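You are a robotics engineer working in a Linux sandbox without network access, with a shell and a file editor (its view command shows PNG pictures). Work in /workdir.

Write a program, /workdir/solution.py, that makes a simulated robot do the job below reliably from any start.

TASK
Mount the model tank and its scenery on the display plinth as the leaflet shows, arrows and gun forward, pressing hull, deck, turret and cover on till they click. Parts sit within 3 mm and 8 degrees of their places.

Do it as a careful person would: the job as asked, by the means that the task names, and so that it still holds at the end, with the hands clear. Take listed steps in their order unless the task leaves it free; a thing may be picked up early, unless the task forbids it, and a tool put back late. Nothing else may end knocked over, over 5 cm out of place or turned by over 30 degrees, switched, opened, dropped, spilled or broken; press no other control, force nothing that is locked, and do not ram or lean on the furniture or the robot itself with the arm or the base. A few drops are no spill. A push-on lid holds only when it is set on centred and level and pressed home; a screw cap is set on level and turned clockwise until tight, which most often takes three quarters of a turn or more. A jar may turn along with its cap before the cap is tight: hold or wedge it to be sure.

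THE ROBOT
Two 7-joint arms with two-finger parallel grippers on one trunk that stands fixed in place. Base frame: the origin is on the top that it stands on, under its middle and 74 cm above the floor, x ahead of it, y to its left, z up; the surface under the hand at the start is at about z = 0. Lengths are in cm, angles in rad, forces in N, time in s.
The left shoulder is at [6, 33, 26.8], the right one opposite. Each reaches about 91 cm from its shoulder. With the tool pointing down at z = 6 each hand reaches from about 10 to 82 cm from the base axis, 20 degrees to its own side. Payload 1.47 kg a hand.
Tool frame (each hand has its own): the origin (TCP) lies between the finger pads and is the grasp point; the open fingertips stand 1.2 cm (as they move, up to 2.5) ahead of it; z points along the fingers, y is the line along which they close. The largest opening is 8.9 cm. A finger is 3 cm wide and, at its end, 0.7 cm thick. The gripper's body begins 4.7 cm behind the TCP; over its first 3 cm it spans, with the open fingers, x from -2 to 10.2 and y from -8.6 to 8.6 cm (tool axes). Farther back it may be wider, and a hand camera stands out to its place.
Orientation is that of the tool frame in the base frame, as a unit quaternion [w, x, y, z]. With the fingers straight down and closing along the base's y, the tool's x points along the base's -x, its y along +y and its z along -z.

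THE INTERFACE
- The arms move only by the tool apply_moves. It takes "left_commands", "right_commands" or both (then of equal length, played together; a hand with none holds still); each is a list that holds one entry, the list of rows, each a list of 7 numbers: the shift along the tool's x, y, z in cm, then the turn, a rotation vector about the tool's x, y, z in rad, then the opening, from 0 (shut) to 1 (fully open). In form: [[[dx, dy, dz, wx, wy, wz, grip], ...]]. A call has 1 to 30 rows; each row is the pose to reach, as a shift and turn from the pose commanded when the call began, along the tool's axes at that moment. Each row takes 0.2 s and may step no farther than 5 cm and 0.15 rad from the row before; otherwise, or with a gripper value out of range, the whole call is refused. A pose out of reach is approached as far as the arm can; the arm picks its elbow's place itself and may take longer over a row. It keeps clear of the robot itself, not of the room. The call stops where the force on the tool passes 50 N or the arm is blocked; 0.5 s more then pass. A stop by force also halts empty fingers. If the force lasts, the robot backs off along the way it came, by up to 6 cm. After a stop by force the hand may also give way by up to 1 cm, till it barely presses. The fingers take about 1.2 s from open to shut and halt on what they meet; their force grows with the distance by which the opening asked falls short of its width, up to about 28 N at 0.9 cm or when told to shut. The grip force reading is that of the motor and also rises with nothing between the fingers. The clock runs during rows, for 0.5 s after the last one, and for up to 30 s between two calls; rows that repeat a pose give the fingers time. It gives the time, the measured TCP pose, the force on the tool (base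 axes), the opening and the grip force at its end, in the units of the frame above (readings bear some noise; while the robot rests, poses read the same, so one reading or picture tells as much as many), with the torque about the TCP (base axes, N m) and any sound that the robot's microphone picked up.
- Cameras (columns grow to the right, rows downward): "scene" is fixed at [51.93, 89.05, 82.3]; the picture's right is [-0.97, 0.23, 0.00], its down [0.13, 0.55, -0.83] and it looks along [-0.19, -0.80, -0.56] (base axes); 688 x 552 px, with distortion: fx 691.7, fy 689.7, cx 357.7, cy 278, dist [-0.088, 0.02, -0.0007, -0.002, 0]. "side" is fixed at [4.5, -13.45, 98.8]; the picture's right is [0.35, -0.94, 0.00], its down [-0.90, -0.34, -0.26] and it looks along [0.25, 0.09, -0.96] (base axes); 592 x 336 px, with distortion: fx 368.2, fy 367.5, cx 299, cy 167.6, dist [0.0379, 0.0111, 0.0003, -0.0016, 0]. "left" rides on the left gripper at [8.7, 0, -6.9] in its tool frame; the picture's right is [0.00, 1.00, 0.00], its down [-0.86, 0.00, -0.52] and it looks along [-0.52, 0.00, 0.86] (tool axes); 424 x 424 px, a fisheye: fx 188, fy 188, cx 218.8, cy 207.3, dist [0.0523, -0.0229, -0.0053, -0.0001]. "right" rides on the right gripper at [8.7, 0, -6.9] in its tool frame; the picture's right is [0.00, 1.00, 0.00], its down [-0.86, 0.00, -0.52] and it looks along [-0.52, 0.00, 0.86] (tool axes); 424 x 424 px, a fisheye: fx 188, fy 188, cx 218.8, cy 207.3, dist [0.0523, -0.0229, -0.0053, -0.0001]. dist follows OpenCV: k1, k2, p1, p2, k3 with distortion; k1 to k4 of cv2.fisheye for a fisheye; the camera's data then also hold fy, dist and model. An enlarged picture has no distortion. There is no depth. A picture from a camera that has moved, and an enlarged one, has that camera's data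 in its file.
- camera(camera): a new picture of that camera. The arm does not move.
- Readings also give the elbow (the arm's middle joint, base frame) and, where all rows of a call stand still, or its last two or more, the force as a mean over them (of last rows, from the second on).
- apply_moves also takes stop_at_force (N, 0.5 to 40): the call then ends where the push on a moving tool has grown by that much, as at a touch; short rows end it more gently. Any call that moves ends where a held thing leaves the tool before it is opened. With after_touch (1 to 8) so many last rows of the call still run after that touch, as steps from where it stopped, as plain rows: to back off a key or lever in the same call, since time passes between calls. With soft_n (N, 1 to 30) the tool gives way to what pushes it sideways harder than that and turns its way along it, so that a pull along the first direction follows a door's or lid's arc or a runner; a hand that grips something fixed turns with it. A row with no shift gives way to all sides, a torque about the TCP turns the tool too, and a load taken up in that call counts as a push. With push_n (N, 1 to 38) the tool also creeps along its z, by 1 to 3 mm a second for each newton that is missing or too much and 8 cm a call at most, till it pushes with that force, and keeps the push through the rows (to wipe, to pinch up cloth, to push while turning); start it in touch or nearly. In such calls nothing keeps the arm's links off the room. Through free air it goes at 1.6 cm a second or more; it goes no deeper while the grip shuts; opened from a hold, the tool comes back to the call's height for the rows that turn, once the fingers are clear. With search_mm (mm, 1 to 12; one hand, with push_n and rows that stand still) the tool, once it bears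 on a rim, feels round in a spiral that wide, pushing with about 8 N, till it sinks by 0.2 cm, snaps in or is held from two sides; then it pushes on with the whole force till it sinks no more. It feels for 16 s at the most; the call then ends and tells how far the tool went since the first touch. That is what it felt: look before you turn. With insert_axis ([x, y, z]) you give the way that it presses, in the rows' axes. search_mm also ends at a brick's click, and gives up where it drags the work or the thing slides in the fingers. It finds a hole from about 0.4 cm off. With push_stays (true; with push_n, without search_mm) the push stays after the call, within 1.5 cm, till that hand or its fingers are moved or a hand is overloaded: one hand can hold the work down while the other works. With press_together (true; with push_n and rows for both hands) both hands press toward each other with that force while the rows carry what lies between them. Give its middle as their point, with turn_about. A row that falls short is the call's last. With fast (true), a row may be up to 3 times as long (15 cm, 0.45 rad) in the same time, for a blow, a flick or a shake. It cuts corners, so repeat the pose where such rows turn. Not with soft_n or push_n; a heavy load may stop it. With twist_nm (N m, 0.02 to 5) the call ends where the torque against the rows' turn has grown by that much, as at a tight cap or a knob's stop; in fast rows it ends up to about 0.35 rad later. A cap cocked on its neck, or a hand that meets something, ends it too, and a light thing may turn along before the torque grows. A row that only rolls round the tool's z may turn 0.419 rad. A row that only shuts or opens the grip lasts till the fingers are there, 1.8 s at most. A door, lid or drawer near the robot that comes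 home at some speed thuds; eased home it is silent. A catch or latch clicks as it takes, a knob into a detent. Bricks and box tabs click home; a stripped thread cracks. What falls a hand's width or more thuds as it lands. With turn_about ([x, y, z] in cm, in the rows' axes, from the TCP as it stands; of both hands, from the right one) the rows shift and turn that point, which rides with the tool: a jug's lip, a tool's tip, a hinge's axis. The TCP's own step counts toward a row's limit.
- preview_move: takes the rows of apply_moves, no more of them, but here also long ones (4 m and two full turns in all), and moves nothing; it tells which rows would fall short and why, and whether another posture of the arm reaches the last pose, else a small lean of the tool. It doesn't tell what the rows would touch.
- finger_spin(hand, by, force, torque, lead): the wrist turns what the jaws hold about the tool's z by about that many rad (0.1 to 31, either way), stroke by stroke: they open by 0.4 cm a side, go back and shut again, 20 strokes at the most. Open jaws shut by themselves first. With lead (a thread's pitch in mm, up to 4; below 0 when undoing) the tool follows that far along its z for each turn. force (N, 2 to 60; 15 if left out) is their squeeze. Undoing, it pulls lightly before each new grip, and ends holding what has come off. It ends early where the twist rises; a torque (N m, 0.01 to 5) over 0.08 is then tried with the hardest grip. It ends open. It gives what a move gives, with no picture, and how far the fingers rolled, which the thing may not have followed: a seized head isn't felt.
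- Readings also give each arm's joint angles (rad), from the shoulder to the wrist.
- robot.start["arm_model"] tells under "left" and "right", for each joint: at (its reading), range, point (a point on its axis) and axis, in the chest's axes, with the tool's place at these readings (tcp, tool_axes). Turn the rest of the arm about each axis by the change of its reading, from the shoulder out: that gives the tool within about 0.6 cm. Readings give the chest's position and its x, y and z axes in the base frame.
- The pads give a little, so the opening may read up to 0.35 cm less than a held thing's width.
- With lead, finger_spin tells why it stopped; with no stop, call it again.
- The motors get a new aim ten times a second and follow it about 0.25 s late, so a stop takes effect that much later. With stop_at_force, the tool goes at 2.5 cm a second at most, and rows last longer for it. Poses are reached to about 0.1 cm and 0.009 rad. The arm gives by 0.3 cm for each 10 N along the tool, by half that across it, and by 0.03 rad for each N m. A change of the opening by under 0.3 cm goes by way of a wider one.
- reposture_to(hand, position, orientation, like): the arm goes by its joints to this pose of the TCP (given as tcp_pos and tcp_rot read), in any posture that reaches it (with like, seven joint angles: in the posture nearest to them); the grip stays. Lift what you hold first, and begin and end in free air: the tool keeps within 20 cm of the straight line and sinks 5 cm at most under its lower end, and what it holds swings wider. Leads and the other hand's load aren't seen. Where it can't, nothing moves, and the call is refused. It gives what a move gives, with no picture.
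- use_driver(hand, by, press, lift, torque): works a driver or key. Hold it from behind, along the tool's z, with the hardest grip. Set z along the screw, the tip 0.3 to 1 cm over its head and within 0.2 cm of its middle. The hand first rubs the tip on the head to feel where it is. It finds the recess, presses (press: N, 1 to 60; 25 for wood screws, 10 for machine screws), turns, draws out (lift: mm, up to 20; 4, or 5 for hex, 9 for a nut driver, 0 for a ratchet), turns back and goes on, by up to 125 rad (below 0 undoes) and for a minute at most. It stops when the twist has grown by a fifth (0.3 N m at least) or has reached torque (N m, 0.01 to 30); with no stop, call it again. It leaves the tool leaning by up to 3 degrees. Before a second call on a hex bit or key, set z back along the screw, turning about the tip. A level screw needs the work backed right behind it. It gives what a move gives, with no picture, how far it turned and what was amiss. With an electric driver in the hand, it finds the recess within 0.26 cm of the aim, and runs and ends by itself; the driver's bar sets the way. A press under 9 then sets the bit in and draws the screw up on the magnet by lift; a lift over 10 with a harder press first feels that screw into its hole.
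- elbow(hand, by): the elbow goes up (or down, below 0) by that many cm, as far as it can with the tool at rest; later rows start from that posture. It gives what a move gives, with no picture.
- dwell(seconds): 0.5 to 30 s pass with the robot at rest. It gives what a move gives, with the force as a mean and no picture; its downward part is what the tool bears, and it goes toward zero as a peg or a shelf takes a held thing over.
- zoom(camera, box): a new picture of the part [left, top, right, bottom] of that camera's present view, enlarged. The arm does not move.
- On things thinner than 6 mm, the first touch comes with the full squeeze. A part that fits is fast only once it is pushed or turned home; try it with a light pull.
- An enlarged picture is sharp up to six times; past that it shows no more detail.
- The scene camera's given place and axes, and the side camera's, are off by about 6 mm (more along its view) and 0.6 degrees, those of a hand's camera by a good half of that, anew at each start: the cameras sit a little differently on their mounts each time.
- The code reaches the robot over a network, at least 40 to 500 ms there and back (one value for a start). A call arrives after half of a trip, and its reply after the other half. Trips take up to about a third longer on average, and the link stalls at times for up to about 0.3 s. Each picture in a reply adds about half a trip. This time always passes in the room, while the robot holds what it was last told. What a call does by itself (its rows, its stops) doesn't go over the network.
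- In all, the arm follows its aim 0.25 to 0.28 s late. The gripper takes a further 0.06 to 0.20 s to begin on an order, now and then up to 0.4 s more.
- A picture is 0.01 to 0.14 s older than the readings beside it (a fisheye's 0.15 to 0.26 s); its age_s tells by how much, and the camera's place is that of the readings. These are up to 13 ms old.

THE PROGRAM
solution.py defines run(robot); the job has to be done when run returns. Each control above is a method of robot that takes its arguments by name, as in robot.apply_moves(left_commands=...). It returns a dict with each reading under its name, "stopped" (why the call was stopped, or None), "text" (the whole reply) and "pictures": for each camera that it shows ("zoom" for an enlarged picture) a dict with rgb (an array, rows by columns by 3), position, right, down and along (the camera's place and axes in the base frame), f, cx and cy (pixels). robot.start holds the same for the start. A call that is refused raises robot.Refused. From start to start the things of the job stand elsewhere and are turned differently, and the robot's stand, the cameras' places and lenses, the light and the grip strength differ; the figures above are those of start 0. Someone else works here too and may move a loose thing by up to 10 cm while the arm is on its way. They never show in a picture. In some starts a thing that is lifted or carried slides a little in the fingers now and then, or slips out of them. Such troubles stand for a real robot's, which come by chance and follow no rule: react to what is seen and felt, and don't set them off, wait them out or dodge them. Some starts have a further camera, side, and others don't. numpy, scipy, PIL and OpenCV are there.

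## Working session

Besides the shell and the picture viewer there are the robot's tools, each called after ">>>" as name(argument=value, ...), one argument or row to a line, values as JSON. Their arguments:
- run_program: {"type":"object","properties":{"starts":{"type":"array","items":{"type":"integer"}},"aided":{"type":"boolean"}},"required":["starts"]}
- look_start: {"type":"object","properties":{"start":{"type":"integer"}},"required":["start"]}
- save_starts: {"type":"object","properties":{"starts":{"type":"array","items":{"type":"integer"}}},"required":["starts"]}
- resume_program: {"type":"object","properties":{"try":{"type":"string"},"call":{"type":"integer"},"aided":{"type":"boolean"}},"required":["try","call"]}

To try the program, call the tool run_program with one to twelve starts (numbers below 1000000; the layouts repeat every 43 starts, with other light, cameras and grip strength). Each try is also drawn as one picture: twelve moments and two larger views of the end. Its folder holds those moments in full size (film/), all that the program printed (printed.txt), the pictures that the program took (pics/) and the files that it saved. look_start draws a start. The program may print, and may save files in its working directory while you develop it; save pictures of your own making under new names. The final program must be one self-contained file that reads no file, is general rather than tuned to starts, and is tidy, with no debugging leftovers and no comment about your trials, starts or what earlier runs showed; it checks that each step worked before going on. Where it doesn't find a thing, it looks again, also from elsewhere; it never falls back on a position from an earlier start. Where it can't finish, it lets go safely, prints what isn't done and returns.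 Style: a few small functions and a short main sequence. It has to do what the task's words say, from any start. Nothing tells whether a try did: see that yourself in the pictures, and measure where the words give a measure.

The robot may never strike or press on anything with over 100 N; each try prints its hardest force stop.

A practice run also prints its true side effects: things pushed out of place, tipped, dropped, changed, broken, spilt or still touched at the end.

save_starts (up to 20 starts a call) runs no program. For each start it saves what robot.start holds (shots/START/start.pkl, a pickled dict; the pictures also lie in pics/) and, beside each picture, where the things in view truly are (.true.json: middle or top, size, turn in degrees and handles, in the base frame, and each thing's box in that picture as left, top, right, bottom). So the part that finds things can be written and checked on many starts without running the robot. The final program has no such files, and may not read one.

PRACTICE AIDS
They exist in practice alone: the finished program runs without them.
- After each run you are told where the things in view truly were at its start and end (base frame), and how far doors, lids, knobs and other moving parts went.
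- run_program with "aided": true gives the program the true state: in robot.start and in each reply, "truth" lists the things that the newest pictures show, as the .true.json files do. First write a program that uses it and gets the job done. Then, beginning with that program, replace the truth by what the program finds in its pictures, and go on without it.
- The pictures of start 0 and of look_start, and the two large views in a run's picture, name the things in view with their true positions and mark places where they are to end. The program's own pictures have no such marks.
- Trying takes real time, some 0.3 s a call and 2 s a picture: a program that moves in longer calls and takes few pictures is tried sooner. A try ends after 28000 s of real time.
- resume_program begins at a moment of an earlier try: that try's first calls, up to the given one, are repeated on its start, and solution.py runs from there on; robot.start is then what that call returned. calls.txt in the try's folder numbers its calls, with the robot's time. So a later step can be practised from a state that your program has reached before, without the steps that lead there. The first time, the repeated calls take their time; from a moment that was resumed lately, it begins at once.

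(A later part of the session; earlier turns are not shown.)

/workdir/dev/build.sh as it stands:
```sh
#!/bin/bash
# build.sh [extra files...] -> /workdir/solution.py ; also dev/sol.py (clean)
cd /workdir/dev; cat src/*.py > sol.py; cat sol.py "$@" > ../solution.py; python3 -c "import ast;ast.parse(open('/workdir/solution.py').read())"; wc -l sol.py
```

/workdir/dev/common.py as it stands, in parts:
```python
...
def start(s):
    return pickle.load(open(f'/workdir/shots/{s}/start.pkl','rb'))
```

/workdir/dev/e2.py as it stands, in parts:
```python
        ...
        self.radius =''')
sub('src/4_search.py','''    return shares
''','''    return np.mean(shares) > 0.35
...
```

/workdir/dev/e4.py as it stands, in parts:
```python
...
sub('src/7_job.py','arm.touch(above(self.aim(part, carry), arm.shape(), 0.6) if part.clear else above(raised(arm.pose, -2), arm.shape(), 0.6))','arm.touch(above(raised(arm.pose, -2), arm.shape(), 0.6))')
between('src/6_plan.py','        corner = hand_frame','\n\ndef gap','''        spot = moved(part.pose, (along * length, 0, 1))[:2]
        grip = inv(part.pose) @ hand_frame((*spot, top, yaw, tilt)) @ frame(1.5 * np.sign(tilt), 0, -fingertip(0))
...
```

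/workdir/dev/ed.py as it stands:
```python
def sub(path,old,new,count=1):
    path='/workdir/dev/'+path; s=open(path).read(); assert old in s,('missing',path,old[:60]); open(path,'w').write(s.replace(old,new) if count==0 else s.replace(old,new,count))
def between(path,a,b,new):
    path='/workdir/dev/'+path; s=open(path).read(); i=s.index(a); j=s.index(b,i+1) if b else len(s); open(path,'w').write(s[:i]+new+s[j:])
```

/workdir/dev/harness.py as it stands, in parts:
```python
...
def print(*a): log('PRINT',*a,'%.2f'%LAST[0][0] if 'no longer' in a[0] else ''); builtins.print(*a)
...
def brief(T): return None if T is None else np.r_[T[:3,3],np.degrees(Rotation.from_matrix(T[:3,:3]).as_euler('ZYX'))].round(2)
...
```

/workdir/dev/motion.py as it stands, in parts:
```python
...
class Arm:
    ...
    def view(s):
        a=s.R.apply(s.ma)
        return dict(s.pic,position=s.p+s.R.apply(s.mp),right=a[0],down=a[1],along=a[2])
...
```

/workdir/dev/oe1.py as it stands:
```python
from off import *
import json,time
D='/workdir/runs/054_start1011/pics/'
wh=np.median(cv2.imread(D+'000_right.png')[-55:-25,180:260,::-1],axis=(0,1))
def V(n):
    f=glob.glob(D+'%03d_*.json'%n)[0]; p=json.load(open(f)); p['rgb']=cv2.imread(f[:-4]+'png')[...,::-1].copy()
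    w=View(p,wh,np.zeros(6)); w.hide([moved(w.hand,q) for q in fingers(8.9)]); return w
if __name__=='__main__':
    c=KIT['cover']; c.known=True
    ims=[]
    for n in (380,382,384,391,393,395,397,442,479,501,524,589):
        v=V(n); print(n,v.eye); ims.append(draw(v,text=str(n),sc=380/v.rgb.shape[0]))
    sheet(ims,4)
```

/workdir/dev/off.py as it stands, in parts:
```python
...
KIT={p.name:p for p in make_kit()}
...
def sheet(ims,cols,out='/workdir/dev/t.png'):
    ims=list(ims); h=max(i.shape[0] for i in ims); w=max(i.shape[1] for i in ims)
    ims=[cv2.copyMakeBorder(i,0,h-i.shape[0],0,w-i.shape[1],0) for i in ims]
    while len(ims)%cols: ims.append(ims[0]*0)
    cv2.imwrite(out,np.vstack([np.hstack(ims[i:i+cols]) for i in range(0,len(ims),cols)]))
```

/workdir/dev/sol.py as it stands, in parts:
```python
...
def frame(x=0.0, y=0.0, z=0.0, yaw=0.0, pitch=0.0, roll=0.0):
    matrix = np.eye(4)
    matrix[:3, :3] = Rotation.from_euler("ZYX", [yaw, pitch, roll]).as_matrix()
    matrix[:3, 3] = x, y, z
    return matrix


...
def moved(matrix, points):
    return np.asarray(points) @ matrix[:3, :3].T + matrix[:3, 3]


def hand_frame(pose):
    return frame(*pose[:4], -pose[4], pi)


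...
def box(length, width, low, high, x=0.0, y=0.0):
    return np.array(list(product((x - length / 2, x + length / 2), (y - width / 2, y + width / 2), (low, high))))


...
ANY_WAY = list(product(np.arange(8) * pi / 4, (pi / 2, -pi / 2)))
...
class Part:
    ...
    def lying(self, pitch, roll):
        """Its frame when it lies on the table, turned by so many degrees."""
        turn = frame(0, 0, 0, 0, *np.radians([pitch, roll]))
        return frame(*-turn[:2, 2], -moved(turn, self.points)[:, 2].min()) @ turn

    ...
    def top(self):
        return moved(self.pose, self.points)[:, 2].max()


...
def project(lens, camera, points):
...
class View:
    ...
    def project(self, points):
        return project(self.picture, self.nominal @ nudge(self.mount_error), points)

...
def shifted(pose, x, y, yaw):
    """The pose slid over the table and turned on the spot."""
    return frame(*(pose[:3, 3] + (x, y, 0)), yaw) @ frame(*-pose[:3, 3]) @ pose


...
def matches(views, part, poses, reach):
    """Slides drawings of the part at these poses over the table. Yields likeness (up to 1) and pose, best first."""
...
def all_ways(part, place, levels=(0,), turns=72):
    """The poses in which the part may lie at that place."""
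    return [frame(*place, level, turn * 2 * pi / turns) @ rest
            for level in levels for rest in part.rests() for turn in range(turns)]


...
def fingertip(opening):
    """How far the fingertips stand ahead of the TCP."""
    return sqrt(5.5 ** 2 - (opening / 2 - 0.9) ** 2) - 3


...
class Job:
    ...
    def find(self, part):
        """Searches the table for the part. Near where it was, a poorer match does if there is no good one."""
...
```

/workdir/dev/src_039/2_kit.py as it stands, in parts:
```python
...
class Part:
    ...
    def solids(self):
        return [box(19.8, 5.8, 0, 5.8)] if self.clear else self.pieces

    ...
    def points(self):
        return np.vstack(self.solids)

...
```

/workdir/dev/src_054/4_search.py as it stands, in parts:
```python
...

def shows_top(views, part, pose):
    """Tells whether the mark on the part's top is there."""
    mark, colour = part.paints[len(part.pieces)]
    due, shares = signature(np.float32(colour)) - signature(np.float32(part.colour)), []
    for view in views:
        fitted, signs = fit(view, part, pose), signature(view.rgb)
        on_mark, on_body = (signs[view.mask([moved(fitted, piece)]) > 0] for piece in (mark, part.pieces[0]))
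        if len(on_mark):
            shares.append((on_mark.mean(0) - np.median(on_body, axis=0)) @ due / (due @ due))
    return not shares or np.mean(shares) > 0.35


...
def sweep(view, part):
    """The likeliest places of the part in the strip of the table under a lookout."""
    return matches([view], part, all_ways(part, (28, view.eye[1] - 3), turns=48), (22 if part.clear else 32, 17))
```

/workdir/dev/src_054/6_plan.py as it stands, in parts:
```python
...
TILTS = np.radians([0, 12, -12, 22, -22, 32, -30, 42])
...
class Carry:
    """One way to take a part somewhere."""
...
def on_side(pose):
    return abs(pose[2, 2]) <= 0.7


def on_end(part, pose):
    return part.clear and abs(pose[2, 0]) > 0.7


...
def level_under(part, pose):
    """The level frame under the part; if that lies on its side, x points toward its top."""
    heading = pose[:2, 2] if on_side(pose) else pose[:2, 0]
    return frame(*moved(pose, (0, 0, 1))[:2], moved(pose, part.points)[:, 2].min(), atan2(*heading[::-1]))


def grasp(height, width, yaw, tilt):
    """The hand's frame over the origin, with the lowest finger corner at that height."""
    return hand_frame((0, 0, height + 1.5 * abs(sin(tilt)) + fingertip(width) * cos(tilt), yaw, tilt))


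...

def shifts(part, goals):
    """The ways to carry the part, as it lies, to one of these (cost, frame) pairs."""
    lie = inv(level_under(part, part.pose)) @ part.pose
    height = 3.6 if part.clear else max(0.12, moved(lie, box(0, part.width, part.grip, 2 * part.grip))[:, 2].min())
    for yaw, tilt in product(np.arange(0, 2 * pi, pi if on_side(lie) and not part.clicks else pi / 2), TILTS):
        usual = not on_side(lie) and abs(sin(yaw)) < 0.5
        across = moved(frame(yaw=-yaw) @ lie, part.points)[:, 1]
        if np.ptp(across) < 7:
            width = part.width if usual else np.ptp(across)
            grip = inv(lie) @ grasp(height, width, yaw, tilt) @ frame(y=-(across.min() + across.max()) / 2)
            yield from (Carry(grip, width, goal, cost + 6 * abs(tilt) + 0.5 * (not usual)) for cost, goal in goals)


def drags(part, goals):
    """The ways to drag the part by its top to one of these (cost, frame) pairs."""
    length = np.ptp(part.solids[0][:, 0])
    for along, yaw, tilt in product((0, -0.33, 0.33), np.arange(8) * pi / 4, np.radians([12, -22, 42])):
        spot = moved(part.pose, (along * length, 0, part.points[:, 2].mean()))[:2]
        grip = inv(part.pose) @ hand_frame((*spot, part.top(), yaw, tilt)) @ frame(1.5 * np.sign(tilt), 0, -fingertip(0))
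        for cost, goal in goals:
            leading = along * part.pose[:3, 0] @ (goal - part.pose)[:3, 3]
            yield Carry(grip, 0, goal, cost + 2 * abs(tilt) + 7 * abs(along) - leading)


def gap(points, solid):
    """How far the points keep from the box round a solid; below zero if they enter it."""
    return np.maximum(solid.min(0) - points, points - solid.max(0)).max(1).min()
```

View /workdir/dev/t.png

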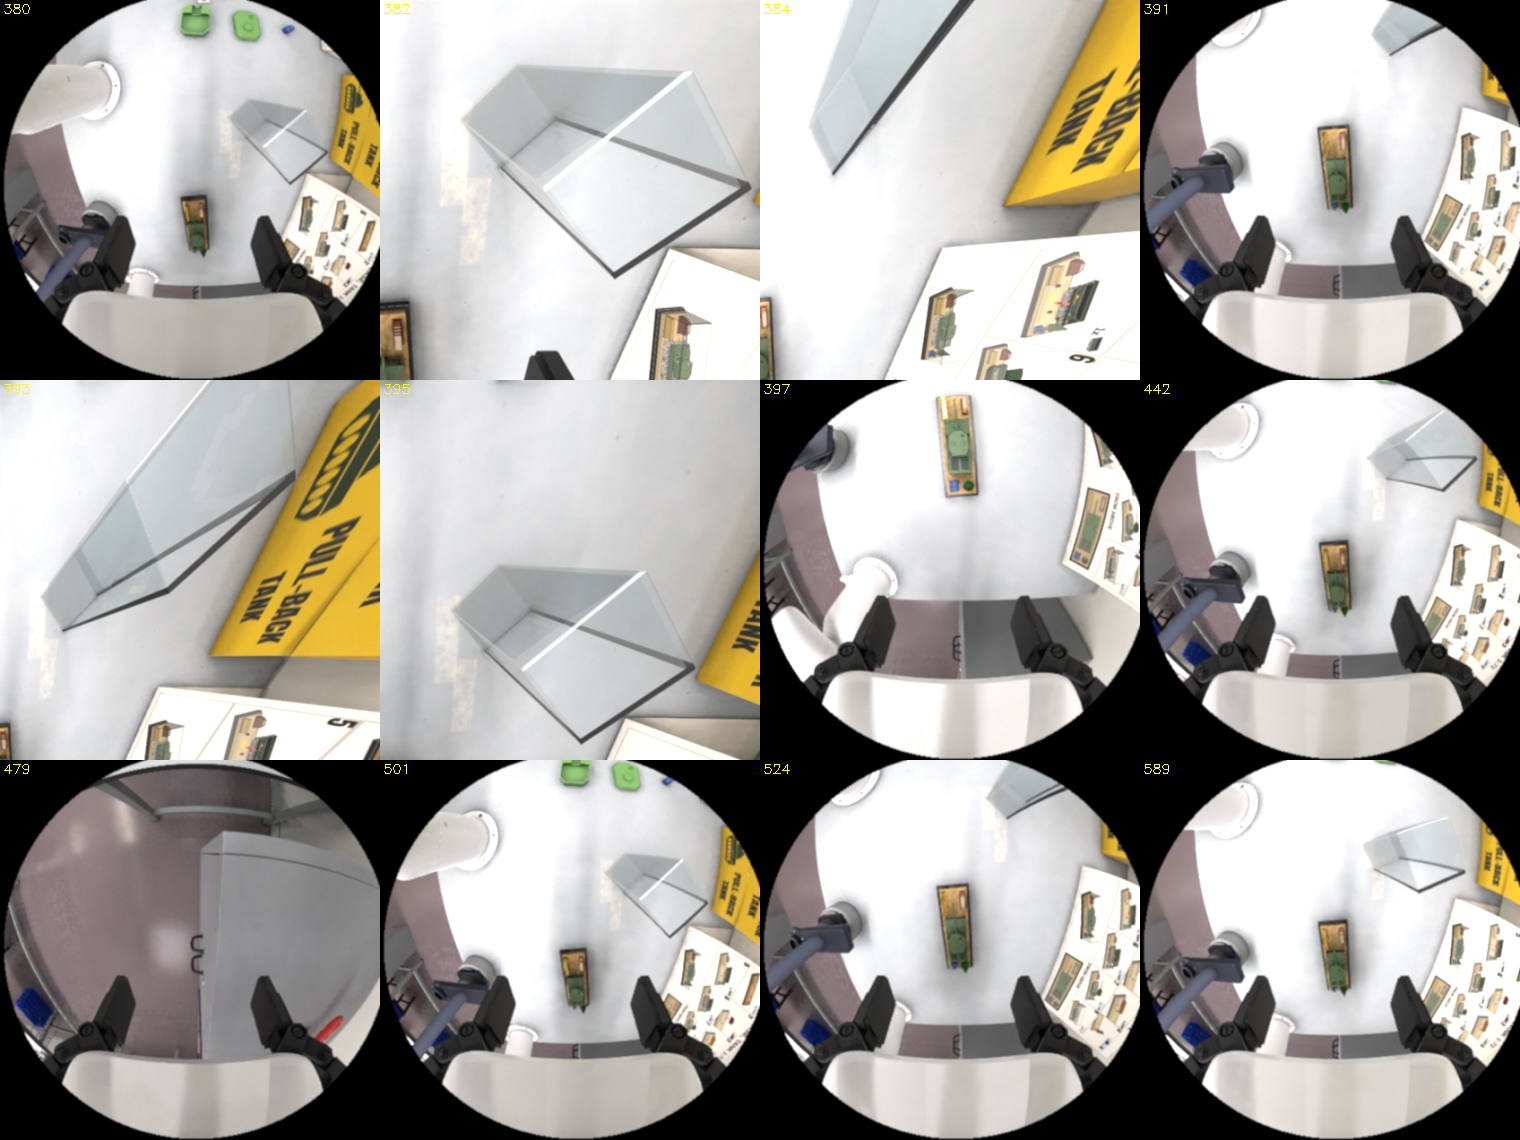

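```bash
cd /workdir/dev; cat > oe2.py <<'E'
from oe1 import *
c=KIT['cover']; c.known=True
vs=[V(303),V(305)]
best=None
for pl in ((38,22),(34,18),(38,16)):
    l,p=next(matches(vs,c,all_ways(c,pl),(5,5))); print('lying',l,brief(p),moved(p,c.points.mean(0)))
def rim_dark(view,part,poses):
    grey=np.log(0.1+view.rgb.mean(2))
    size=int(view.picture['f']/12)|1
    ridge=np.clip(cv2.morphologyEx(grey,cv2.MORPH_BLACKHAT,np.ones((size,size)))/0.25,0,1)
    return ridge
loop=np.vstack([np.linspace(a,b,12) for a,b in [((-9.8,2.8,.15),(9.8,2.8,.15)),((-9.8,-2.8,.15),(9.8,-2.8,.15)),((9.8,2.8,.15),(9.8,-2.8,.15)),((-9.8,2.8,.15),(-9.8,-2.8,.15))]])
ims=[]
for n in (380,382,393,395,442,501,589,301):
    v=V(n); t=time.time(); R=cv2.GaussianBlur(rim_dark(v,c,None),(0,0),v.picture['f']/150)
    g=np.array(list(product(np.arange(26,50,.25),np.arange(10,34,.25),[0])))
    out=[]
    for k in range(120):
        T=frame(yaw=k*pi/60)@c.lying(90,0)
        px=v.project(g[:,None]+moved(T,loop)).astype(np.float32)
        s=cv2.remap(R,px,None,cv2.INTER_LINEAR).mean(1); i=s.argmax(); out.append((s[i],frame(*g[i])@T))
    s,T=max(out,key=lambda o:o[0]); print(n,'%.2f'%s,moved(T,c.points.mean(0)),np.degrees(atan2(T[1,2],T[0,2])).round(),time.time()-t)
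    im=cv2.cvtColor((R*255).astype(np.uint8),cv2.COLOR_GRAY2BGR)
    for q in v.project(moved(T,loop)): cv2.circle(im,tuple(q.round().astype(int).tolist()),1,(0,0,255),-1)
    ims.append(cv2.resize(im,(380,380)))
sheet(ims,4)
E
python3 oe2.py; sed -n 296,318p ../runs/054_start1011/calls.txt; ls ../runs/054_start1011
```

```text
lying 0.8341397 [ 34.22   24.657   2.9   115.      0.     90.   ] [36.848 25.882  2.9  ]
lying 0.7254756 [ 36.378  22.299   2.9   115.      0.     90.   ] [39.007 23.525  2.9  ]
lying 0.6987356 [ 36.478  20.299   2.9   115.      0.     90.   ] [39.106 21.525  2.9  ]
380 0.69 [40.946 21.977  9.9  ] 51.0 3.6346933841705322
382 0.70 [37.229 25.662  9.9  ] 132.0 2.470034599304199
393 0.81 [41.094 21.656  9.9  ] -45.0 2.3014583587646484
395 0.68 [41.094 21.656  9.9  ] -45.0 2.28863263130188
442 0.67 [36.338 24.271  9.9  ] 138.0 3.3873677253723145
501 0.70 [38.554 15.523  9.9  ] -129.0 3.5954084396362305
589 0.68 [44.   17.85  9.9 ] -90.0 3.577254295349121
301 0.48 [50.594 11.344  9.9  ] 45.0 3.5766119956970215
296 631.0 s apply_moves
297 631.3 s zoom
298 633.0 s apply_moves
299 635.9 s apply_moves
300 636.1 s zoom
301 638.6 s apply_moves
302 640.8 s apply_moves
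303 642.4 s apply_moves
304 644.2 s apply_moves
305 646.5 s apply_moves
306 653.3 s apply_moves
307 656.3 s apply_moves
308 660.7 s apply_moves
309 667.5 s apply_moves
310 668.9 s apply_moves
311 670.3 s apply_moves
312 671.6 s apply_moves
313 672.0 s preview_move
314 672.3 s preview_move
315 672.7 s preview_move
316 673.0 s preview_move
317 673.3 s preview_move
318 673.6 s preview_move
calls.txt
film
film.png
pics
printed.txt
solution.py
```

View /workdir/dev/t.png

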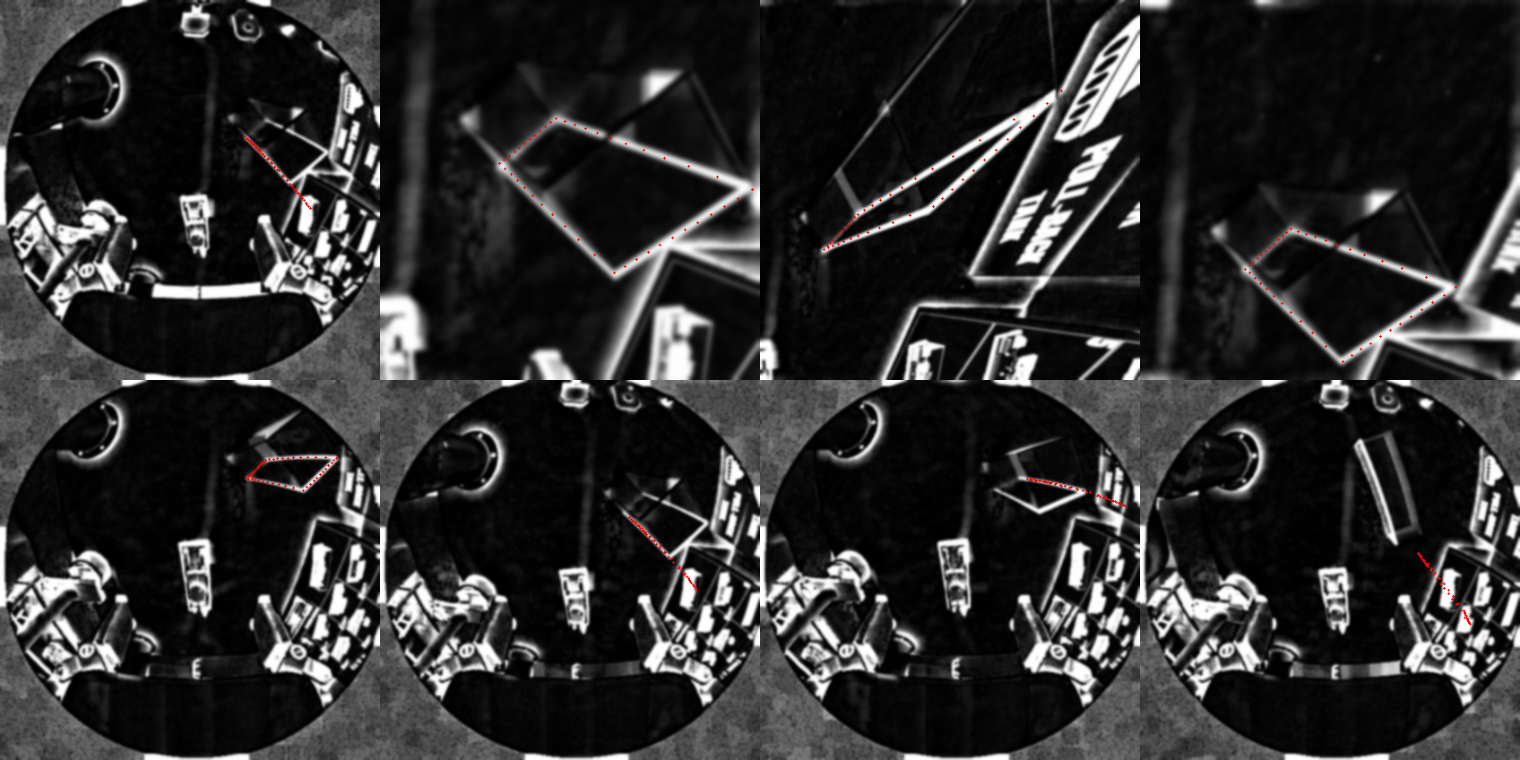

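```bash
cd /workdir/dev; sed -n 296,342p ../runs/054_start1011/calls.txt | tr '\n' ';'
```

```text
296 631.0 s apply_moves;297 631.3 s zoom;298 633.0 s apply_moves;299 635.9 s apply_moves;300 636.1 s zoom;301 638.6 s apply_moves;302 640.8 s apply_moves;303 642.4 s apply_moves;304 644.2 s apply_moves;305 646.5 s apply_moves;306 653.3 s apply_moves;307 656.3 s apply_moves;308 660.7 s apply_moves;309 667.5 s apply_moves;310 668.9 s apply_moves;311 670.3 s apply_moves;312 671.6 s apply_moves;313 672.0 s preview_move;314 672.3 s preview_move;315 672.7 s preview_move;316 673.0 s preview_move;317 673.3 s preview_move;318 673.6 s preview_move;319 673.9 s preview_move;320 674.2 s preview_move;321 674.6 s preview_move;322 674.9 s preview_move;323 677.3 s apply_moves;324 677.6 s preview_move;325 684.5 s apply_moves;326 686.7 s apply_moves;327 688.1 s apply_moves;328 692.6 s apply_moves;329 694.0 s apply_moves;330 695.4 s apply_moves;331 699.8 s apply_moves;332 706.7 s apply_moves;333 707.7 s apply_moves;334 708.0 s camera;335 712.7 s apply_moves;336 713.0 s zoom;337 716.0 s apply_moves;338 716.3 s zoom;339 722.8 s apply_moves;340 723.0 s zoom;341 726.0 s apply_moves;342 726.4 s zoom;
```

```bash
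cd /workdir; cat > solution.py <<'E'
def run(robot):
    print(robot.start["text"])
    print([t for t in robot.start.get("truth", []) if "cover" in t["name"]])
    for c in ("scene", "left"):
        o = robot.camera(camera=c)
        print([t for t in o.get("truth", []) if "cover" in t["name"]])
E
```

```text
(no output)
```

>>> resume_program(
  try="054_start1011",
  call=329,
  aided=true,
)

```text
start 1011: the program ran to its end; ended at 695 s after 2 calls; force stops 0; side effects: dc cover is still touched; picture: runs/056_start1011/film.png
truly, at the start (base frame, cm): display plinth middle [27.4, -3.2, 1.2], turned -86.0 degrees; miniature brick wall middle [44.0, -7.1, 1.2], turned 146.0 degrees; name plate middle [19.6, -7.1, 1.0], turned 21.0 degrees; miniature fir tree middle [48.2, 17.4, 2.1], turned 171.0 degrees; miniature oil drums middle [42.3, -22.5, 0.9], turned 78.0 degrees; tracked lower hull middle [18.3, -26.1, 0.9], turned 76.0 degrees; model deck middle [30.1, -31.2, 0.5], turned 54.0 degrees; model turret middle [47.2, -32.2, 0.7], turned 119.0 degrees; clear display cover middle [29.8, 23.0, 2.9], turned 116.0 degrees; display case leaflet middle [64.6, -7.4, 13.3], turned -91.0 degrees; toy tank carton middle [67.0, 29.1, 15.0], turned -92.0 degrees
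truly, at the end (base frame, cm): display plinth middle [27.4, -3.1, 1.2], turned -85.0 degrees; miniature brick wall middle [28.5, 4.2, 2.5], turned 95.0 degrees; name plate middle [25.1, 3.6, 2.3], turned 95.0 degrees; miniature fir tree middle [29.4, -11.1, 3.4], turned -11.0 degrees; miniature oil drums middle [26.8, -11.2, 2.2], turned 95.0 degrees; tracked lower hull middle [27.5, -3.9, 2.7], turned -86.0 degrees; model deck middle [27.5, -3.9, 3.8], turned -85.0 degrees; model turret middle [27.2, -0.9, 4.6], turned -85.0 degrees; clear display cover middle [37.4, 25.6, 9.9], turned -40.0 degrees; turret roof middle [36.6, 45.1, 0.8], turned -84.0 degrees; commander figure middle [45.0, 46.0, 1.7], turned -90.0 degrees; toy turret middle [27.0, 45.1, 1.0], turned -95.0 degrees; toy tank carton middle [67.0, 29.1, 15.0], turned -92.0 degrees; toy tank carton middle [67.0, 29.5, 5.0], turned -89.0 degrees; toy tank chassis middle [28.5, 62.5, 3.0], turned -90.0 degrees; display case leaflet middle [64.6, -7.4, 13.3], turned -91.0 degrees
time_s: 694.0
left_tcp_pos: [37.37, 25.77, 15.17]
left_tcp_rot: [-0.002, 0.923, 0.384, -0.002]
left_force: [0.4, -0.3, 0.4]
left_mean force: [0.43, -0.02, 0.4]
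left_torque: [-0.04, 0.0, -0.02]
left_width: 8.18
left_finger_force: 0.0
left_joint angles: [0.742, -0.454, -0.51, 2.656, -0.276, 0.911, 1.237]
left_elbow: [1.53, 40.78, 55.08]
right_tcp_pos: [14.05, -70.04, 29.88]
right_tcp_rot: [0.0, 0.765, -0.644, -0.001]
right_force: [-0.3, -0.1, 0.0]
right_mean force: [0.13, 0.14, -0.09]
right_torque: [-0.05, 0.03, -0.03]
right_width: 8.91
right_finger_force: 0.0
right_joint angles: [-0.412, -0.501, -0.763, 2.162, -0.346, 1.37, 0.363]
right_elbow: [-5.34, -32.2, 54.46]
left joints allow a turn about the tool's z of: [4.887, -2.094]
chest position: [-0.02, 0.0, 26.81]
chest axes: [[1.0, 0.0, 0.0], [0.0, 1.0, 0.0], [0.0, 0.0, 1.0]]
[{'name': 'clear display cover', 'centre': [37.4, 25.6, 9.9], 'size': [19.8, 5.8, 5.8], 'yaw': -30.0, 'tilt': 90, 'foot_top_z': [0.0, 19.8]}]
[{'name': 'clear display cover', 'centre': [37.4, 25.6, 9.9], 'size': [19.8, 5.8, 5.8], 'yaw': -38.0, 'tilt': 90, 'foot_top_z': [0.0, 19.8]}]
[{'name': 'clear display cover', 'centre': [37.4, 25.6, 9.9], 'size': [19.8, 5.8, 5.8], 'yaw': -34.0, 'tilt': 90, 'foot_top_z': [0.0, 19.8]}]
```

```bash
cd /workdir/dev; ./build.sh; cat > oe3.py <<'E'
from oe1 import *
c=KIT['cover']; c.known=True
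def at(x,y,deg): 
    T=frame(yaw=np.radians(deg))@c.lying(90,0); T[:2,3]+=(x,y)-moved(T,c.points.mean(0))[:2]; return T
def show(T): return np.r_[moved(T,c.points.mean(0))[:2],np.degrees(atan2(T[1,2],T[0,2]))].round(1)
rng=np.random.default_rng(0)
for n in (382,395,393,380,442,303,305,301):
    v=V(n); print(n,v.eye)
    for d in ((0,0,0),(1,0,5),(-1,1,-6),(0,-2,0),(2,2,10),(5,0,0)):
        T=at(37.3+d[0],25.6+d[1],134+d[2]); out=[]
        for it in range(3):
            l,T=next(matches([v],c,[shifted(T,0,0,t) for t in np.radians(range(-8,9,2))],(2.5,2.5))); out.append('%.2f %s'%(l,show(T)))
        print('  ',d,*out)
E
python3 oe3.py
```

```text
1275 sol.py
382 [27.03 29.88 33.99]
   (0, 0, 0) 0.84 [ 37.   25.5 136. ] 0.84 [ 37.1  25.6 134. ] 0.84 [ 37.1  25.6 134. ]
   (1, 0, 5) 0.76 [ 36.3  25.5 137. ] 0.82 [ 37.4  25.5 135. ] 0.84 [ 37.   25.5 135. ]
   (-1, 1, -6) 0.80 [ 37.6  25.1 136. ] 0.80 [ 36.6  25.7 136. ] 0.83 [ 37.2  25.5 136. ]
   (0, -2, 0) 0.65 [ 36.6  26.2 130. ] 0.82 [ 37.6  25.2 136. ] 0.80 [ 36.8  25.9 132. ]
   (2, 2, 10) 0.61 [ 37.1  25.4 136. ] 0.84 [ 37.1  25.4 136. ] 0.84 [ 37.1  25.4 136. ]
   (5, 0, 0) 0.51 [ 40.1  25.2 126. ] 0.65 [ 37.6  25.4 134. ] 0.81 [ 37.   25.6 134. ]
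395 [26.99 29.92 33.93]
   (0, 0, 0) 0.83 [ 37.   25.5 136. ] 0.84 [ 37.   25.5 136. ] 0.84 [ 37.   25.5 136. ]
   (1, 0, 5) 0.76 [ 36.6  25.5 135. ] 0.82 [ 37.2  25.5 135. ] 0.83 [ 37.2  25.5 135. ]
   (-1, 1, -6) 0.78 [ 37.8  25.1 136. ] 0.80 [ 36.6  25.7 136. ] 0.82 [ 37.2  25.5 136. ]
   (0, -2, 0) 0.64 [ 36.6  26.1 132. ] 0.80 [ 37.6  25.2 136. ] 0.80 [ 36.8  25.6 136. ]
   (2, 2, 10) 0.60 [ 37.   25.3 140. ] 0.83 [ 37.1  25.4 136. ] 0.83 [ 37.1  25.4 136. ]
   (5, 0, 0) 0.43 [ 40.1  25.  126. ] 0.64 [ 37.4  25.4 134. ] 0.82 [ 37.2  25.6 134. ]
393 [26.96 18.21 33.88]
   (0, 0, 0) 0.86 [ 36.8  25.3 136. ] 0.86 [ 37.   25.3 136. ] 0.86 [ 36.8  25.3 136. ]
   (1, 0, 5) 0.85 [ 36.2  25.1 135. ] 0.84 [ 37.4  25.5 135. ] 0.86 [ 36.8  25.3 135. ]
   (-1, 1, -6) 0.72 [ 37.8  25.1 136. ] 0.83 [ 36.1  25.2 134. ] 0.83 [ 37.4  25.5 136. ]
   (0, -2, 0) 0.72 [ 36.1  25.9 134. ] 0.77 [ 37.6  25.4 136. ] 0.85 [ 36.5  25.2 134. ]
   (2, 2, 10) 0.72 [ 37.1  25.4 136. ] 0.85 [ 37.1  25.4 136. ] 0.85 [ 37.1  25.4 136. ]
   (5, 0, 0) 0.49 [ 39.6  26.5 142. ] 0.72 [ 37.3  25.5 136. ] 0.85 [ 36.6  25.2 134. ]
380 [27.02 29.87 34.02]
   (0, 0, 0) 0.85 [ 36.8  25.5 136. ] 0.86 [ 37.   25.5 136. ] 0.86 [ 37.   25.5 136. ]
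   (1, 0, 5) 0.77 [ 36.4  25.7 135. ] 0.84 [ 37.3  25.3 137. ] 0.85 [ 36.8  25.7 135. ]
   (-1, 1, -6) 0.81 [ 37.6  25.1 136. ] 0.83 [ 36.6  25.7 136. ] 0.85 [ 37.2  25.5 136. ]
   (0, -2, 0) 0.66 [ 36.6  26.2 130. ] 0.83 [ 37.2  25.4 136. ] 0.85 [ 36.8  25.6 136. ]
   (2, 2, 10) 0.58 [ 36.9  25.4 142. ] 0.85 [ 37.1  25.4 136. ] 0.85 [ 36.9  25.7 136. ]
   (5, 0, 0) 0.41 [ 39.8  24.5 136. ] 0.64 [ 37.2  25.2 140. ] 0.84 [ 36.8  25.8 134. ]
442 [26.93 20.98 33.8 ]
   (0, 0, 0) 0.79 [ 36.1  24.  138. ] 0.86 [ 36.3  24.4 138. ] 0.86 [ 36.3  24.2 138. ]
   (1, 0, 5) 0.74 [ 36.   24.3 135. ] 0.85 [ 36.5  24.4 137. ] 0.85 [ 36.3  24.2 137. ]
   (-1, 1, -6) 0.69 [ 37.4  23.9 136. ] 0.81 [ 35.4  24.5 136. ] 0.83 [ 36.9  24.1 140. ]
   (0, -2, 0) 0.79 [ 35.4  24.6 136. ] 0.83 [ 36.9  24.2 140. ] 0.84 [ 36.   24.3 136. ]
   (2, 2, 10) 0.56 [ 37.5  25.4 136. ] 0.78 [ 36.   23.9 138. ] 0.86 [ 36.4  24.3 138. ]
   (5, 0, 0) 0.50 [ 40.1  26.1 126. ] 0.62 [ 37.9  25.8 122. ] 0.70 [ 36.7  24.7 130. ]
303 [27.03 29.93 33.93]
   (0, 0, 0) 0.33 [ 36.   23.4 126. ] 0.38 [ 35.5  24.8 118. ] 0.41 [ 33.3  27.1 126. ]
   (1, 0, 5) 0.32 [ 35.6  22.9 145. ] 0.36 [ 33.6  25.7 137. ] 0.43 [ 33.4  26.4 133. ]
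   (-1, 1, -6) 0.36 [ 33.5  25.1 136. ] 0.43 [ 33.3  27.2 130. ] 0.43 [ 33.6  25.8 134. ]
   (0, -2, 0) 0.36 [ 37.2  21.8 132. ] 0.37 [ 35.7  23.7 132. ] 0.38 [ 33.8  26.4 124. ]
   (2, 2, 10) 0.29 [ 36.7  25.  148. ] 0.33 [ 37.6  25.6 156. ] 0.32 [ 36.3  23.8 160. ]
   (5, 0, 0) 0.24 [ 39.6  26.7 142. ] 0.30 [ 37.1  24.3 142. ] 0.34 [ 36.4  22.4 138. ]
305 [27.13 29.98 33.92]
   (0, 0, 0) 0.33 [ 36.2  23.4 126. ] 0.38 [ 35.5  24.8 118. ] 0.41 [ 33.4  27.1 124. ]
   (1, 0, 5) 0.32 [ 36.4  22.8 147. ] 0.36 [ 36.9  21.7 139. ] 0.37 [ 35.7  23.6 131. ]
   (-1, 1, -6) 0.36 [ 33.5  25.1 136. ] 0.43 [ 33.6  27.  128. ] 0.43 [ 33.6  26.  134. ]
   (0, -2, 0) 0.36 [ 37.2  21.8 132. ] 0.37 [ 35.3  24.4 128. ] 0.41 [ 33.4  26.9 128. ]
   (2, 2, 10) 0.29 [ 36.7  25.  148. ] 0.33 [ 37.6  25.8 156. ] 0.32 [ 36.3  23.8 160. ]
   (5, 0, 0) 0.25 [ 39.6  26.7 142. ] 0.30 [ 37.1  24.3 142. ] 0.34 [ 36.1  22.9 134. ]
301 [26.95 27.85 33.98]
   (0, 0, 0) 0.32 [ 34.6  23.2 142. ] 0.42 [ 32.6  26.  134. ] 0.45 [ 33.7  24.6 138. ]
   (1, 0, 5) 0.31 [ 36.4  22.8 147. ] 0.34 [ 35.8  22.3 139. ] 0.37 [ 33.7  25.1 131. ]
   (-1, 1, -6) 0.36 [ 33.5  24.1 136. ] 0.44 [ 33.3  25.9 132. ] 0.44 [ 33.5  24.7 136. ]
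   (0, -2, 0) 0.34 [ 35.8  23.  126. ] 0.39 [ 33.6  25.4 128. ] 0.43 [ 33.8  25.2 130. ]
   (2, 2, 10) 0.24 [ 36.6  24.8 152. ] 0.33 [ 36.7  22.6 160. ] 0.34 [ 36.6  24.1 162. ]
   (5, 0, 0) 0.21 [ 39.6  25.1 142. ] 0.29 [ 37.2  23.8 138. ] 0.34 [ 35.9  22.2 142. ]
```

```bash
cd /workdir/runs/055_start1011; grep -n "tree\|choose\|DRAG\|touch\|PRINT" log.txt | sed -n '1,400p' | grep -v "inspect" | sed -n '14,75p' | cut -c1-190
```

```text
48:[134] choose 9 ('right', [47.87, 17.13, 3.2, -3.05, 0.0], [29.51, -11.21, 4.5, 0.08, 0.0], np.float64(2.3))
49:[136] measure tree 0.97 fit moved 0.07 ('err', [-0.13, 0.01, 0.0, -173.23])
50:[139] measure tree 0.96 fit moved 0.11 ('err', [-0.12, 0.01, 0.0, -174.36])
51:[143] MOVED miniature fir tree [48.2, 17.4, 2.1] 171.0 -> [48.2, 17.4, 2.9] 171.0 0
54:[145] PRINT Setback: the tree slipped out of the fingers. 
61:[182] PRINT Setback: the tree did not turn up in any view. 
73:[233] choose 9 None
74:[233] choose 9 None
75:[234] choose 40 ('right', [34.47, 11.71, 4.67, -0.79, 0.21], [36.77, 6.16, 4.67, -0.79, 0.21], np.float64(9.4))
76:[237] measure tree 0.90 fit moved 0.15 ([33.06, 12.36, 0.0, 8.67], 'lying', ([34.1, 12.5, 0.8], -92.0, 99, [-0.9, 2.5]))
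77:[240]    touch 1.33 [-0.4, -0.1, -0.5] 0 ('off', [-23.07, 6.63, -1.3, -8.0], 'tilt', 99)
78:[241] MOVED miniature fir tree [34.1, 12.4, 0.8] -93.0 -> [34.2, 12.1, 0.8] -115.0 99
79:[242] DRAGGED [34.61  6.58  1.16] ([34.2, 12.1, 0.8], -115.0, 99, [-0.7, 2.3])
88:[286] choose 9 None
89:[286] choose 9 None
90:[287] choose 40 ('right', [34.87, 11.94, 4.67, -0.0, 0.21], [37.17, 6.4, 4.67, -0.0, 0.21], np.float64(9.2))
91:[289] measure tree 0.85 fit moved 0.12 ([33.11, 11.8, 0.0, 12.38], 'lying', ([34.2, 12.1, 0.8], -115.0, 99, [-0.7, 2.3]))
92:[292]    touch 1.23 [-0.5, 0.2, 0.2] 0 ('off', [-22.76, 6.71, -1.3, -30.0], 'tilt', 99)
93:[293] MOVED miniature fir tree [34.2, 12.1, 0.8] -115.0 -> [34.4, 11.5, 0.8] 119.0 99
94:[294] DRAGGED [34.73  6.14  1.16] ([34.4, 11.5, 0.8], 119.0, 99, [-0.9, 2.5])
103:[337] choose 9 None
104:[337] choose 9 None
105:[338] choose 40 ('right', [34.85, 11.38, 4.67, 0.79, 0.21], [37.15, 5.84, 4.67, 0.79, 0.21], np.float64(8.9))
106:[340] measure tree 0.91 fit moved 0.24 ([33.34, 11.09, 0.0, 15.96], 'lying', ([34.4, 11.5, 0.8], 119.0, 99, [-0.9, 2.5]))
107:[343]    touch 1.33 [0.1, 0.1, 0.4] 0 ('off', [-22.15, 6.76, -1.3, -156.0], 'tilt', 98)
108:[344] MOVED miniature fir tree [34.3, 11.5, 0.8] 119.0 -> [34.4, 11.2, 0.8] 114.0 99
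109:[345] DRAGGED [34.88  5.14  1.16] ([34.4, 11.2, 0.8], 114.0, 99, [-0.9, 2.5])
111:[352] choose 9 None
112:[352] choose 9 None
114:[367] choose 40 ('left', [34.8, 10.27, 4.67, -0.79, 0.21], [37.1, 4.73, 4.67, -0.79, 0.21], np.float64(8.7))
115:[369] measure tree 0.89 fit moved 0.20 ([33.47, 10.93, 0.0, 17.94], 'lying', ([34.4, 11.2, 0.8], 114.0, 99, [-0.9, 2.5]))
116:[372]    touch 1.35 [0.2, 0.3, 1.0] 0 ('off', [-21.84, 6.83, -1.3, -161.0], 'tilt', 98)
117:[373] MOVED miniature fir tree [34.4, 11.2, 0.8] 114.0 -> [34.6, 10.9, 0.8] 111.0 99
118:[374] DRAGGED [35.01  4.9   1.16] ([34.6, 10.9, 0.8], 111.0, 99, [-0.7, 2.3])
120:[381] choose 9 None
121:[381] choose 9 None
122:[382] choose 40 ('right', [34.45, 9.68, 4.8, 1.57, -0.38], [36.74, 4.14, 4.8, 1.57, -0.38], np.float64(8.7))
123:[384] measure tree 0.64 fit moved 0.08 ([33.64, 10.44, 0.0, 19.51], 'lying', ([34.6, 10.9, 0.8], 111.0, 99, [-0.7, 2.3]))
124:[387]    touch 1.25 [0.0, -0.1, 0.6] 0 ('off', [-21.53, 7.0, -1.3, -163.0], 'tilt', 99)
125:[388] MOVED miniature fir tree [34.6, 10.9, 0.8] 112.0 -> [34.7, 10.6, 0.8] 111.0 99
127:[389] DRAGGED [35.15  4.6   1.16] ([34.7, 10.6, 0.8], 111.0, 99, [-0.7, 2.3])
137:[437] choose 9 None
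138:[437] choose 9 None
139:[438] choose 40 ('right', [34.74, 10.04, 4.8, 2.36, -0.38], [37.04, 4.49, 4.8, 2.36, -0.38], np.float64(8.4))
140:[440] PRINT Setback: the tree did not show at the expected place. 
145:[457] choose 9 None
146:[457] choose 9 None
147:[458] choose 40 ('right', [34.61, 10.84, 4.67, 1.57, 0.21], [36.91, 5.3, 4.67, 1.57, 0.21], np.float64(8.4))
148:[460] measure tree 0.93 fit moved 0.18 ([33.77, 10.15, 0.0, 22.31], 'lying', ([34.7, 10.6, 0.8], 111.0, 99, [-0.7, 2.3]))
149:[463]    touch 1.28 [0.0, -0.6, 0.0] 0 ('off', [-21.22, 7.08, -1.3, -164.0], 'tilt', 99)
150:[465] DRAGGED [35.33  4.18  1.16] ([34.7, 10.6, 0.8], 111.0, 99, [-0.7, 2.3])
152:[472] choose 9 None
153:[472] choose 9 None
154:[473] choose 40 ('right', [35.3, 9.23, 4.67, -0.79, 0.21], [37.6, 3.69, 4.67, -0.79, 0.21], np.float64(8.5))
155:[476] measure tree 0.79 fit moved 0.18 ([33.66, 10.18, -0.0, 23.11], 'lying', ([34.7, 10.6, 0.8], 111.0, 99, [-0.7, 2.3]))
156:[479]    touch 1.14 [0.6, -1.1, 1.2] 0 ('off', [-21.23, 6.98, -1.3, -164.0], 'tilt', 99)
157:[481] DRAGGED [35.33  4.21  1.16] ([34.7, 10.6, 0.8], 111.0, 99, [-0.7, 2.3])
166:[525] choose 9 None
167:[525] choose 9 None
168:[526] choose 40 ('right', [34.13, 9.52, 4.8, 0.79, -0.38], [36.43, 3.97, 4.8, 0.79, -0.38], np.float64(8.6))
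169:[528] measure tree 0.96 fit moved 0.13 ([33.77, 10.2, 0.0, 22.97], 'lying', ([34.7, 10.6, 0.8], 111.0, 99, [-0.7, 2.3]))
170:[531]    touch 1.25 [0.1, -0.8, 0.8] 0 ('off', [-21.22, 7.08, -1.3, -164.0], 'tilt', 99)
```

```bash
cd /workdir/dev; cat > /tmp/e.py <<'E'
from ed import *
sub('src/6_plan.py','return frame(*moved(pose, (0, 0, 1))[:2], moved','return frame(*moved(pose, (0, 0, max(1, part.grip)))[:2], moved')
between('src/6_plan.py','def shifts(','def gap(','''def shifts(part, goals):
    """The ways to carry the part, as it lies, to one of these (cost, frame) pairs."""
    lie = inv(level_under(part, part.pose)) @ part.pose
    height = max(0.12, moved(lie, box(0, part.width, part.grip, 2 * part.grip))[:, 2].min())
    if part.clear:
        height = 16.5 if on_end(part, lie) else 3.6
    for yaw, (tilt, aside) in product(np.arange(4) * pi / 2, [*product(TILTS, [0]), (0, 0.8), (0, -0.8)]):
        crosswise = abs(sin(yaw)) > 0.5
        across = moved(frame(yaw=-yaw) @ lie, part.points)[:, 1]
        if np.ptp(across) < 7:
            width = np.ptp(across) if crosswise or on_side(lie) else part.width
            grip = inv(lie) @ grasp(height, width, yaw, tilt) @ frame(aside, -(across.min() + across.max()) / 2)
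            awkward = 6 * abs(tilt) + 2 * abs(aside) + crosswise * (2 if on_side(lie) else 0.5)
            yield from (Carry(grip, width, goal, cost + awkward) for cost, goal in goals)


def drags(part, goals):
    """The ways to drag the part by its top to one of these (cost, frame) pairs."""
    length = np.ptp(part.solids[0][:, 0])
    for along, yaw, tilt in product((0, -0.33, 0.33), np.arange(8) * pi / 4, np.radians([12, -22, 42])):
        spot = moved(part.pose, (along * length, 0, part.points[:, 2].mean()))[:2]
        grip = inv(part.pose) @ hand_frame((*spot, part.top(), yaw, tilt)) @ frame(1.5 * np.sign(tilt), 0, -fingertip(0))
        for cost, goal in goals:
            way = (inv(part.pose) @ goal)[:3, 3]
            rolling = norm(way[:2]) if part.ways is ANY_WAY else 0
            yield Carry(grip, 0, goal, cost + 2 * abs(tilt) + 7 * abs(along) - along * way[0] + rolling)


''')
sub('src/4_search.py','def shows_top(','''def stood_on_end(views, part, place):
    """The best match with the part on its end. So tall a thing is drawn anew after each shift."""
    finds = [(0, frame(*place) @ part.lying(90, 0))]
    for reach, step in (9, 15), (6, 15), (4, 15), (2, 15), (1, 2), (0.5, 2), (0.3, 1):
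        turns = [shifted(finds[-1][1], 0, 0, turn) for turn in np.radians(np.arange(-12, 12) * step)]
        finds.append(next(matches(views, part, turns, (reach, reach))))
    return max(finds, key=lambda find: find[0])


def shows_top(''')
E
PYTHONPATH=. python3 /tmp/e.py; ./build.sh; cat > oe4.py <<'E'
from oe1 import *
c=KIT['cover']; c.known=True
def show(T): return np.r_[moved(T,c.points.mean(0))[:2],np.degrees(atan2(T[1,2],T[0,2]))].round(1)
names=sorted(glob.glob(D+'*.json')); seq=[(int(n.split('/')[-1][:3]),'zoom' in n) for n in names]
for i,(n,z) in enumerate(seq):
    if z or n<300 or n>700 or not (seq[i+1][1] and seq[i+2][1]): continue
    v=V(n); l,p=next(sweep(v,c)); vs=[V(seq[i+1][0]),V(seq[i+2][0])]
    lf,pf=next(matches(vs,c,all_ways(c,p[:2,3]),(5.15,5.15))); t=time.time()
    le,pe=stood_on_end(vs,c,p[:2,3])
    print(n,'sweep %.2f'%l,p[:2,3],'eyes',[round(w.eye[1]) for w in vs],'flat %.2f'%lf,'end %.2f'%le,show(pe),'%.1fs'%(time.time()-t),'from true: %.2f'%stood_on_end(vs,c,np.array([39,23.5]))[0])
E
python3 oe4.py
```

```text
1288 sol.py
301 sweep 0.83 [35.576 24.717] eyes [30, 30] flat 0.85 end 0.57 [34.4 26.5 24. ] 2.0s from true: 0.57
380 sweep 0.74 [39.891 19.327] eyes [30, 10] flat 0.53 end 0.67 [37.2 25.3 45. ] 2.1s from true: 0.75
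391 sweep 0.66 [41.859 26.267] eyes [18, 30] flat 0.57 end 0.84 [ 37.2  25.4 135. ] 2.0s from true: 0.84
399 sweep 0.65 [ 47.293 -16.511] eyes [-24, 0] flat 0.35 end 0.45 [ 54.3 -30.9  -0. ] 2.1s from true: 0.00
410 sweep 0.82 [ 43.25 -65.8 ] eyes [-49, -25] flat 0.43 end 0.51 [ 32.6 -59.    5. ] 2.1s from true: 0.00
442 sweep 0.72 [43.293 33.687] eyes [30, 30] flat 0.48 end 0.65 [  36.6   24.4 -133. ] 2.2s from true: 0.81
458 sweep 0.49 [ 45.543 -42.291] eyes [-12, 3] flat 0.05 end 0.29 [ 43.7 -20.3 150. ] 2.0s from true: 0.16
469 sweep 0.77 [ 43.75 -40.74] eyes [-43, -27] flat 0.30 end 0.45 [ 46.2 -39.1  90. ] 2.1s from true: 0.00
479 sweep 0.61 [ 27.   -73.07] eyes [21, 30] flat 0.00 end 0.00 [ 28.9 -73.1   0. ] 2.2s from true: 0.84
501 sweep 0.76 [40.641 17.707] eyes [27, 30] flat 0.61 end 0.72 [36.1 24.7 45. ] 2.1s from true: 0.85
524 sweep 0.66 [43.109 26.137] eyes [18, 30] flat 0.56 end 0.87 [ 36.5  24.4 137. ] 2.1s from true: 0.86
535 sweep 0.77 [39.293 17.773] eyes [30, 10] flat 0.54 end 0.68 [36.6 24.4 46. ] 2.2s from true: 0.76
547 sweep 0.64 [ 47.293 -16.321] eyes [-24, 0] flat 0.36 end 0.47 [ 56.6 -31.5 -98. ] 2.0s from true: 0.00
558 sweep 0.82 [ 43.25 -65.66] eyes [-49, -25] flat 0.42 end 0.40 [ 33.1 -58.6  18. ] 2.1s from true: 0.00
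589 sweep 0.70 [40.25  27.236] eyes [26, 30] flat 0.53 end 0.61 [ 35.4  21.9 -60. ] 2.1s from true: 0.66
606 sweep 0.46 [ 41.5  -41.51] eyes [-28, -43] flat 0.37 end 0.43 [ 45.4 -39.   90. ] 2.0s from true: 0.00
620 sweep 0.77 [ 50.   -40.61] eyes [-42, -27] flat 0.38 end 0.47 [ 49.7 -37.7  30. ] 2.1s from true: 0.00
631 sweep 0.64 [ 27.   -72.97] eyes [18, 30] flat 0.00 end 0.00 [ 28.9 -73.    0. ] 2.2s from true: 0.86
654 sweep 0.73 [38.957 13.451] eyes [30, 22] flat 0.55 end 0.69 [35.7 21.7 30. ] 2.4s from true: 0.65
669 sweep 0.43 [36.359 19.217] eyes [28, 30] flat 0.67 end 0.84 [ 35.9  21.7 122. ] 2.5s from true: 0.64
692 sweep 0.78 [45.25  24.694] eyes [17, 30] flat 0.56 end 0.84 [ 36.   21.9 120. ] 2.3s from true: 0.66
```

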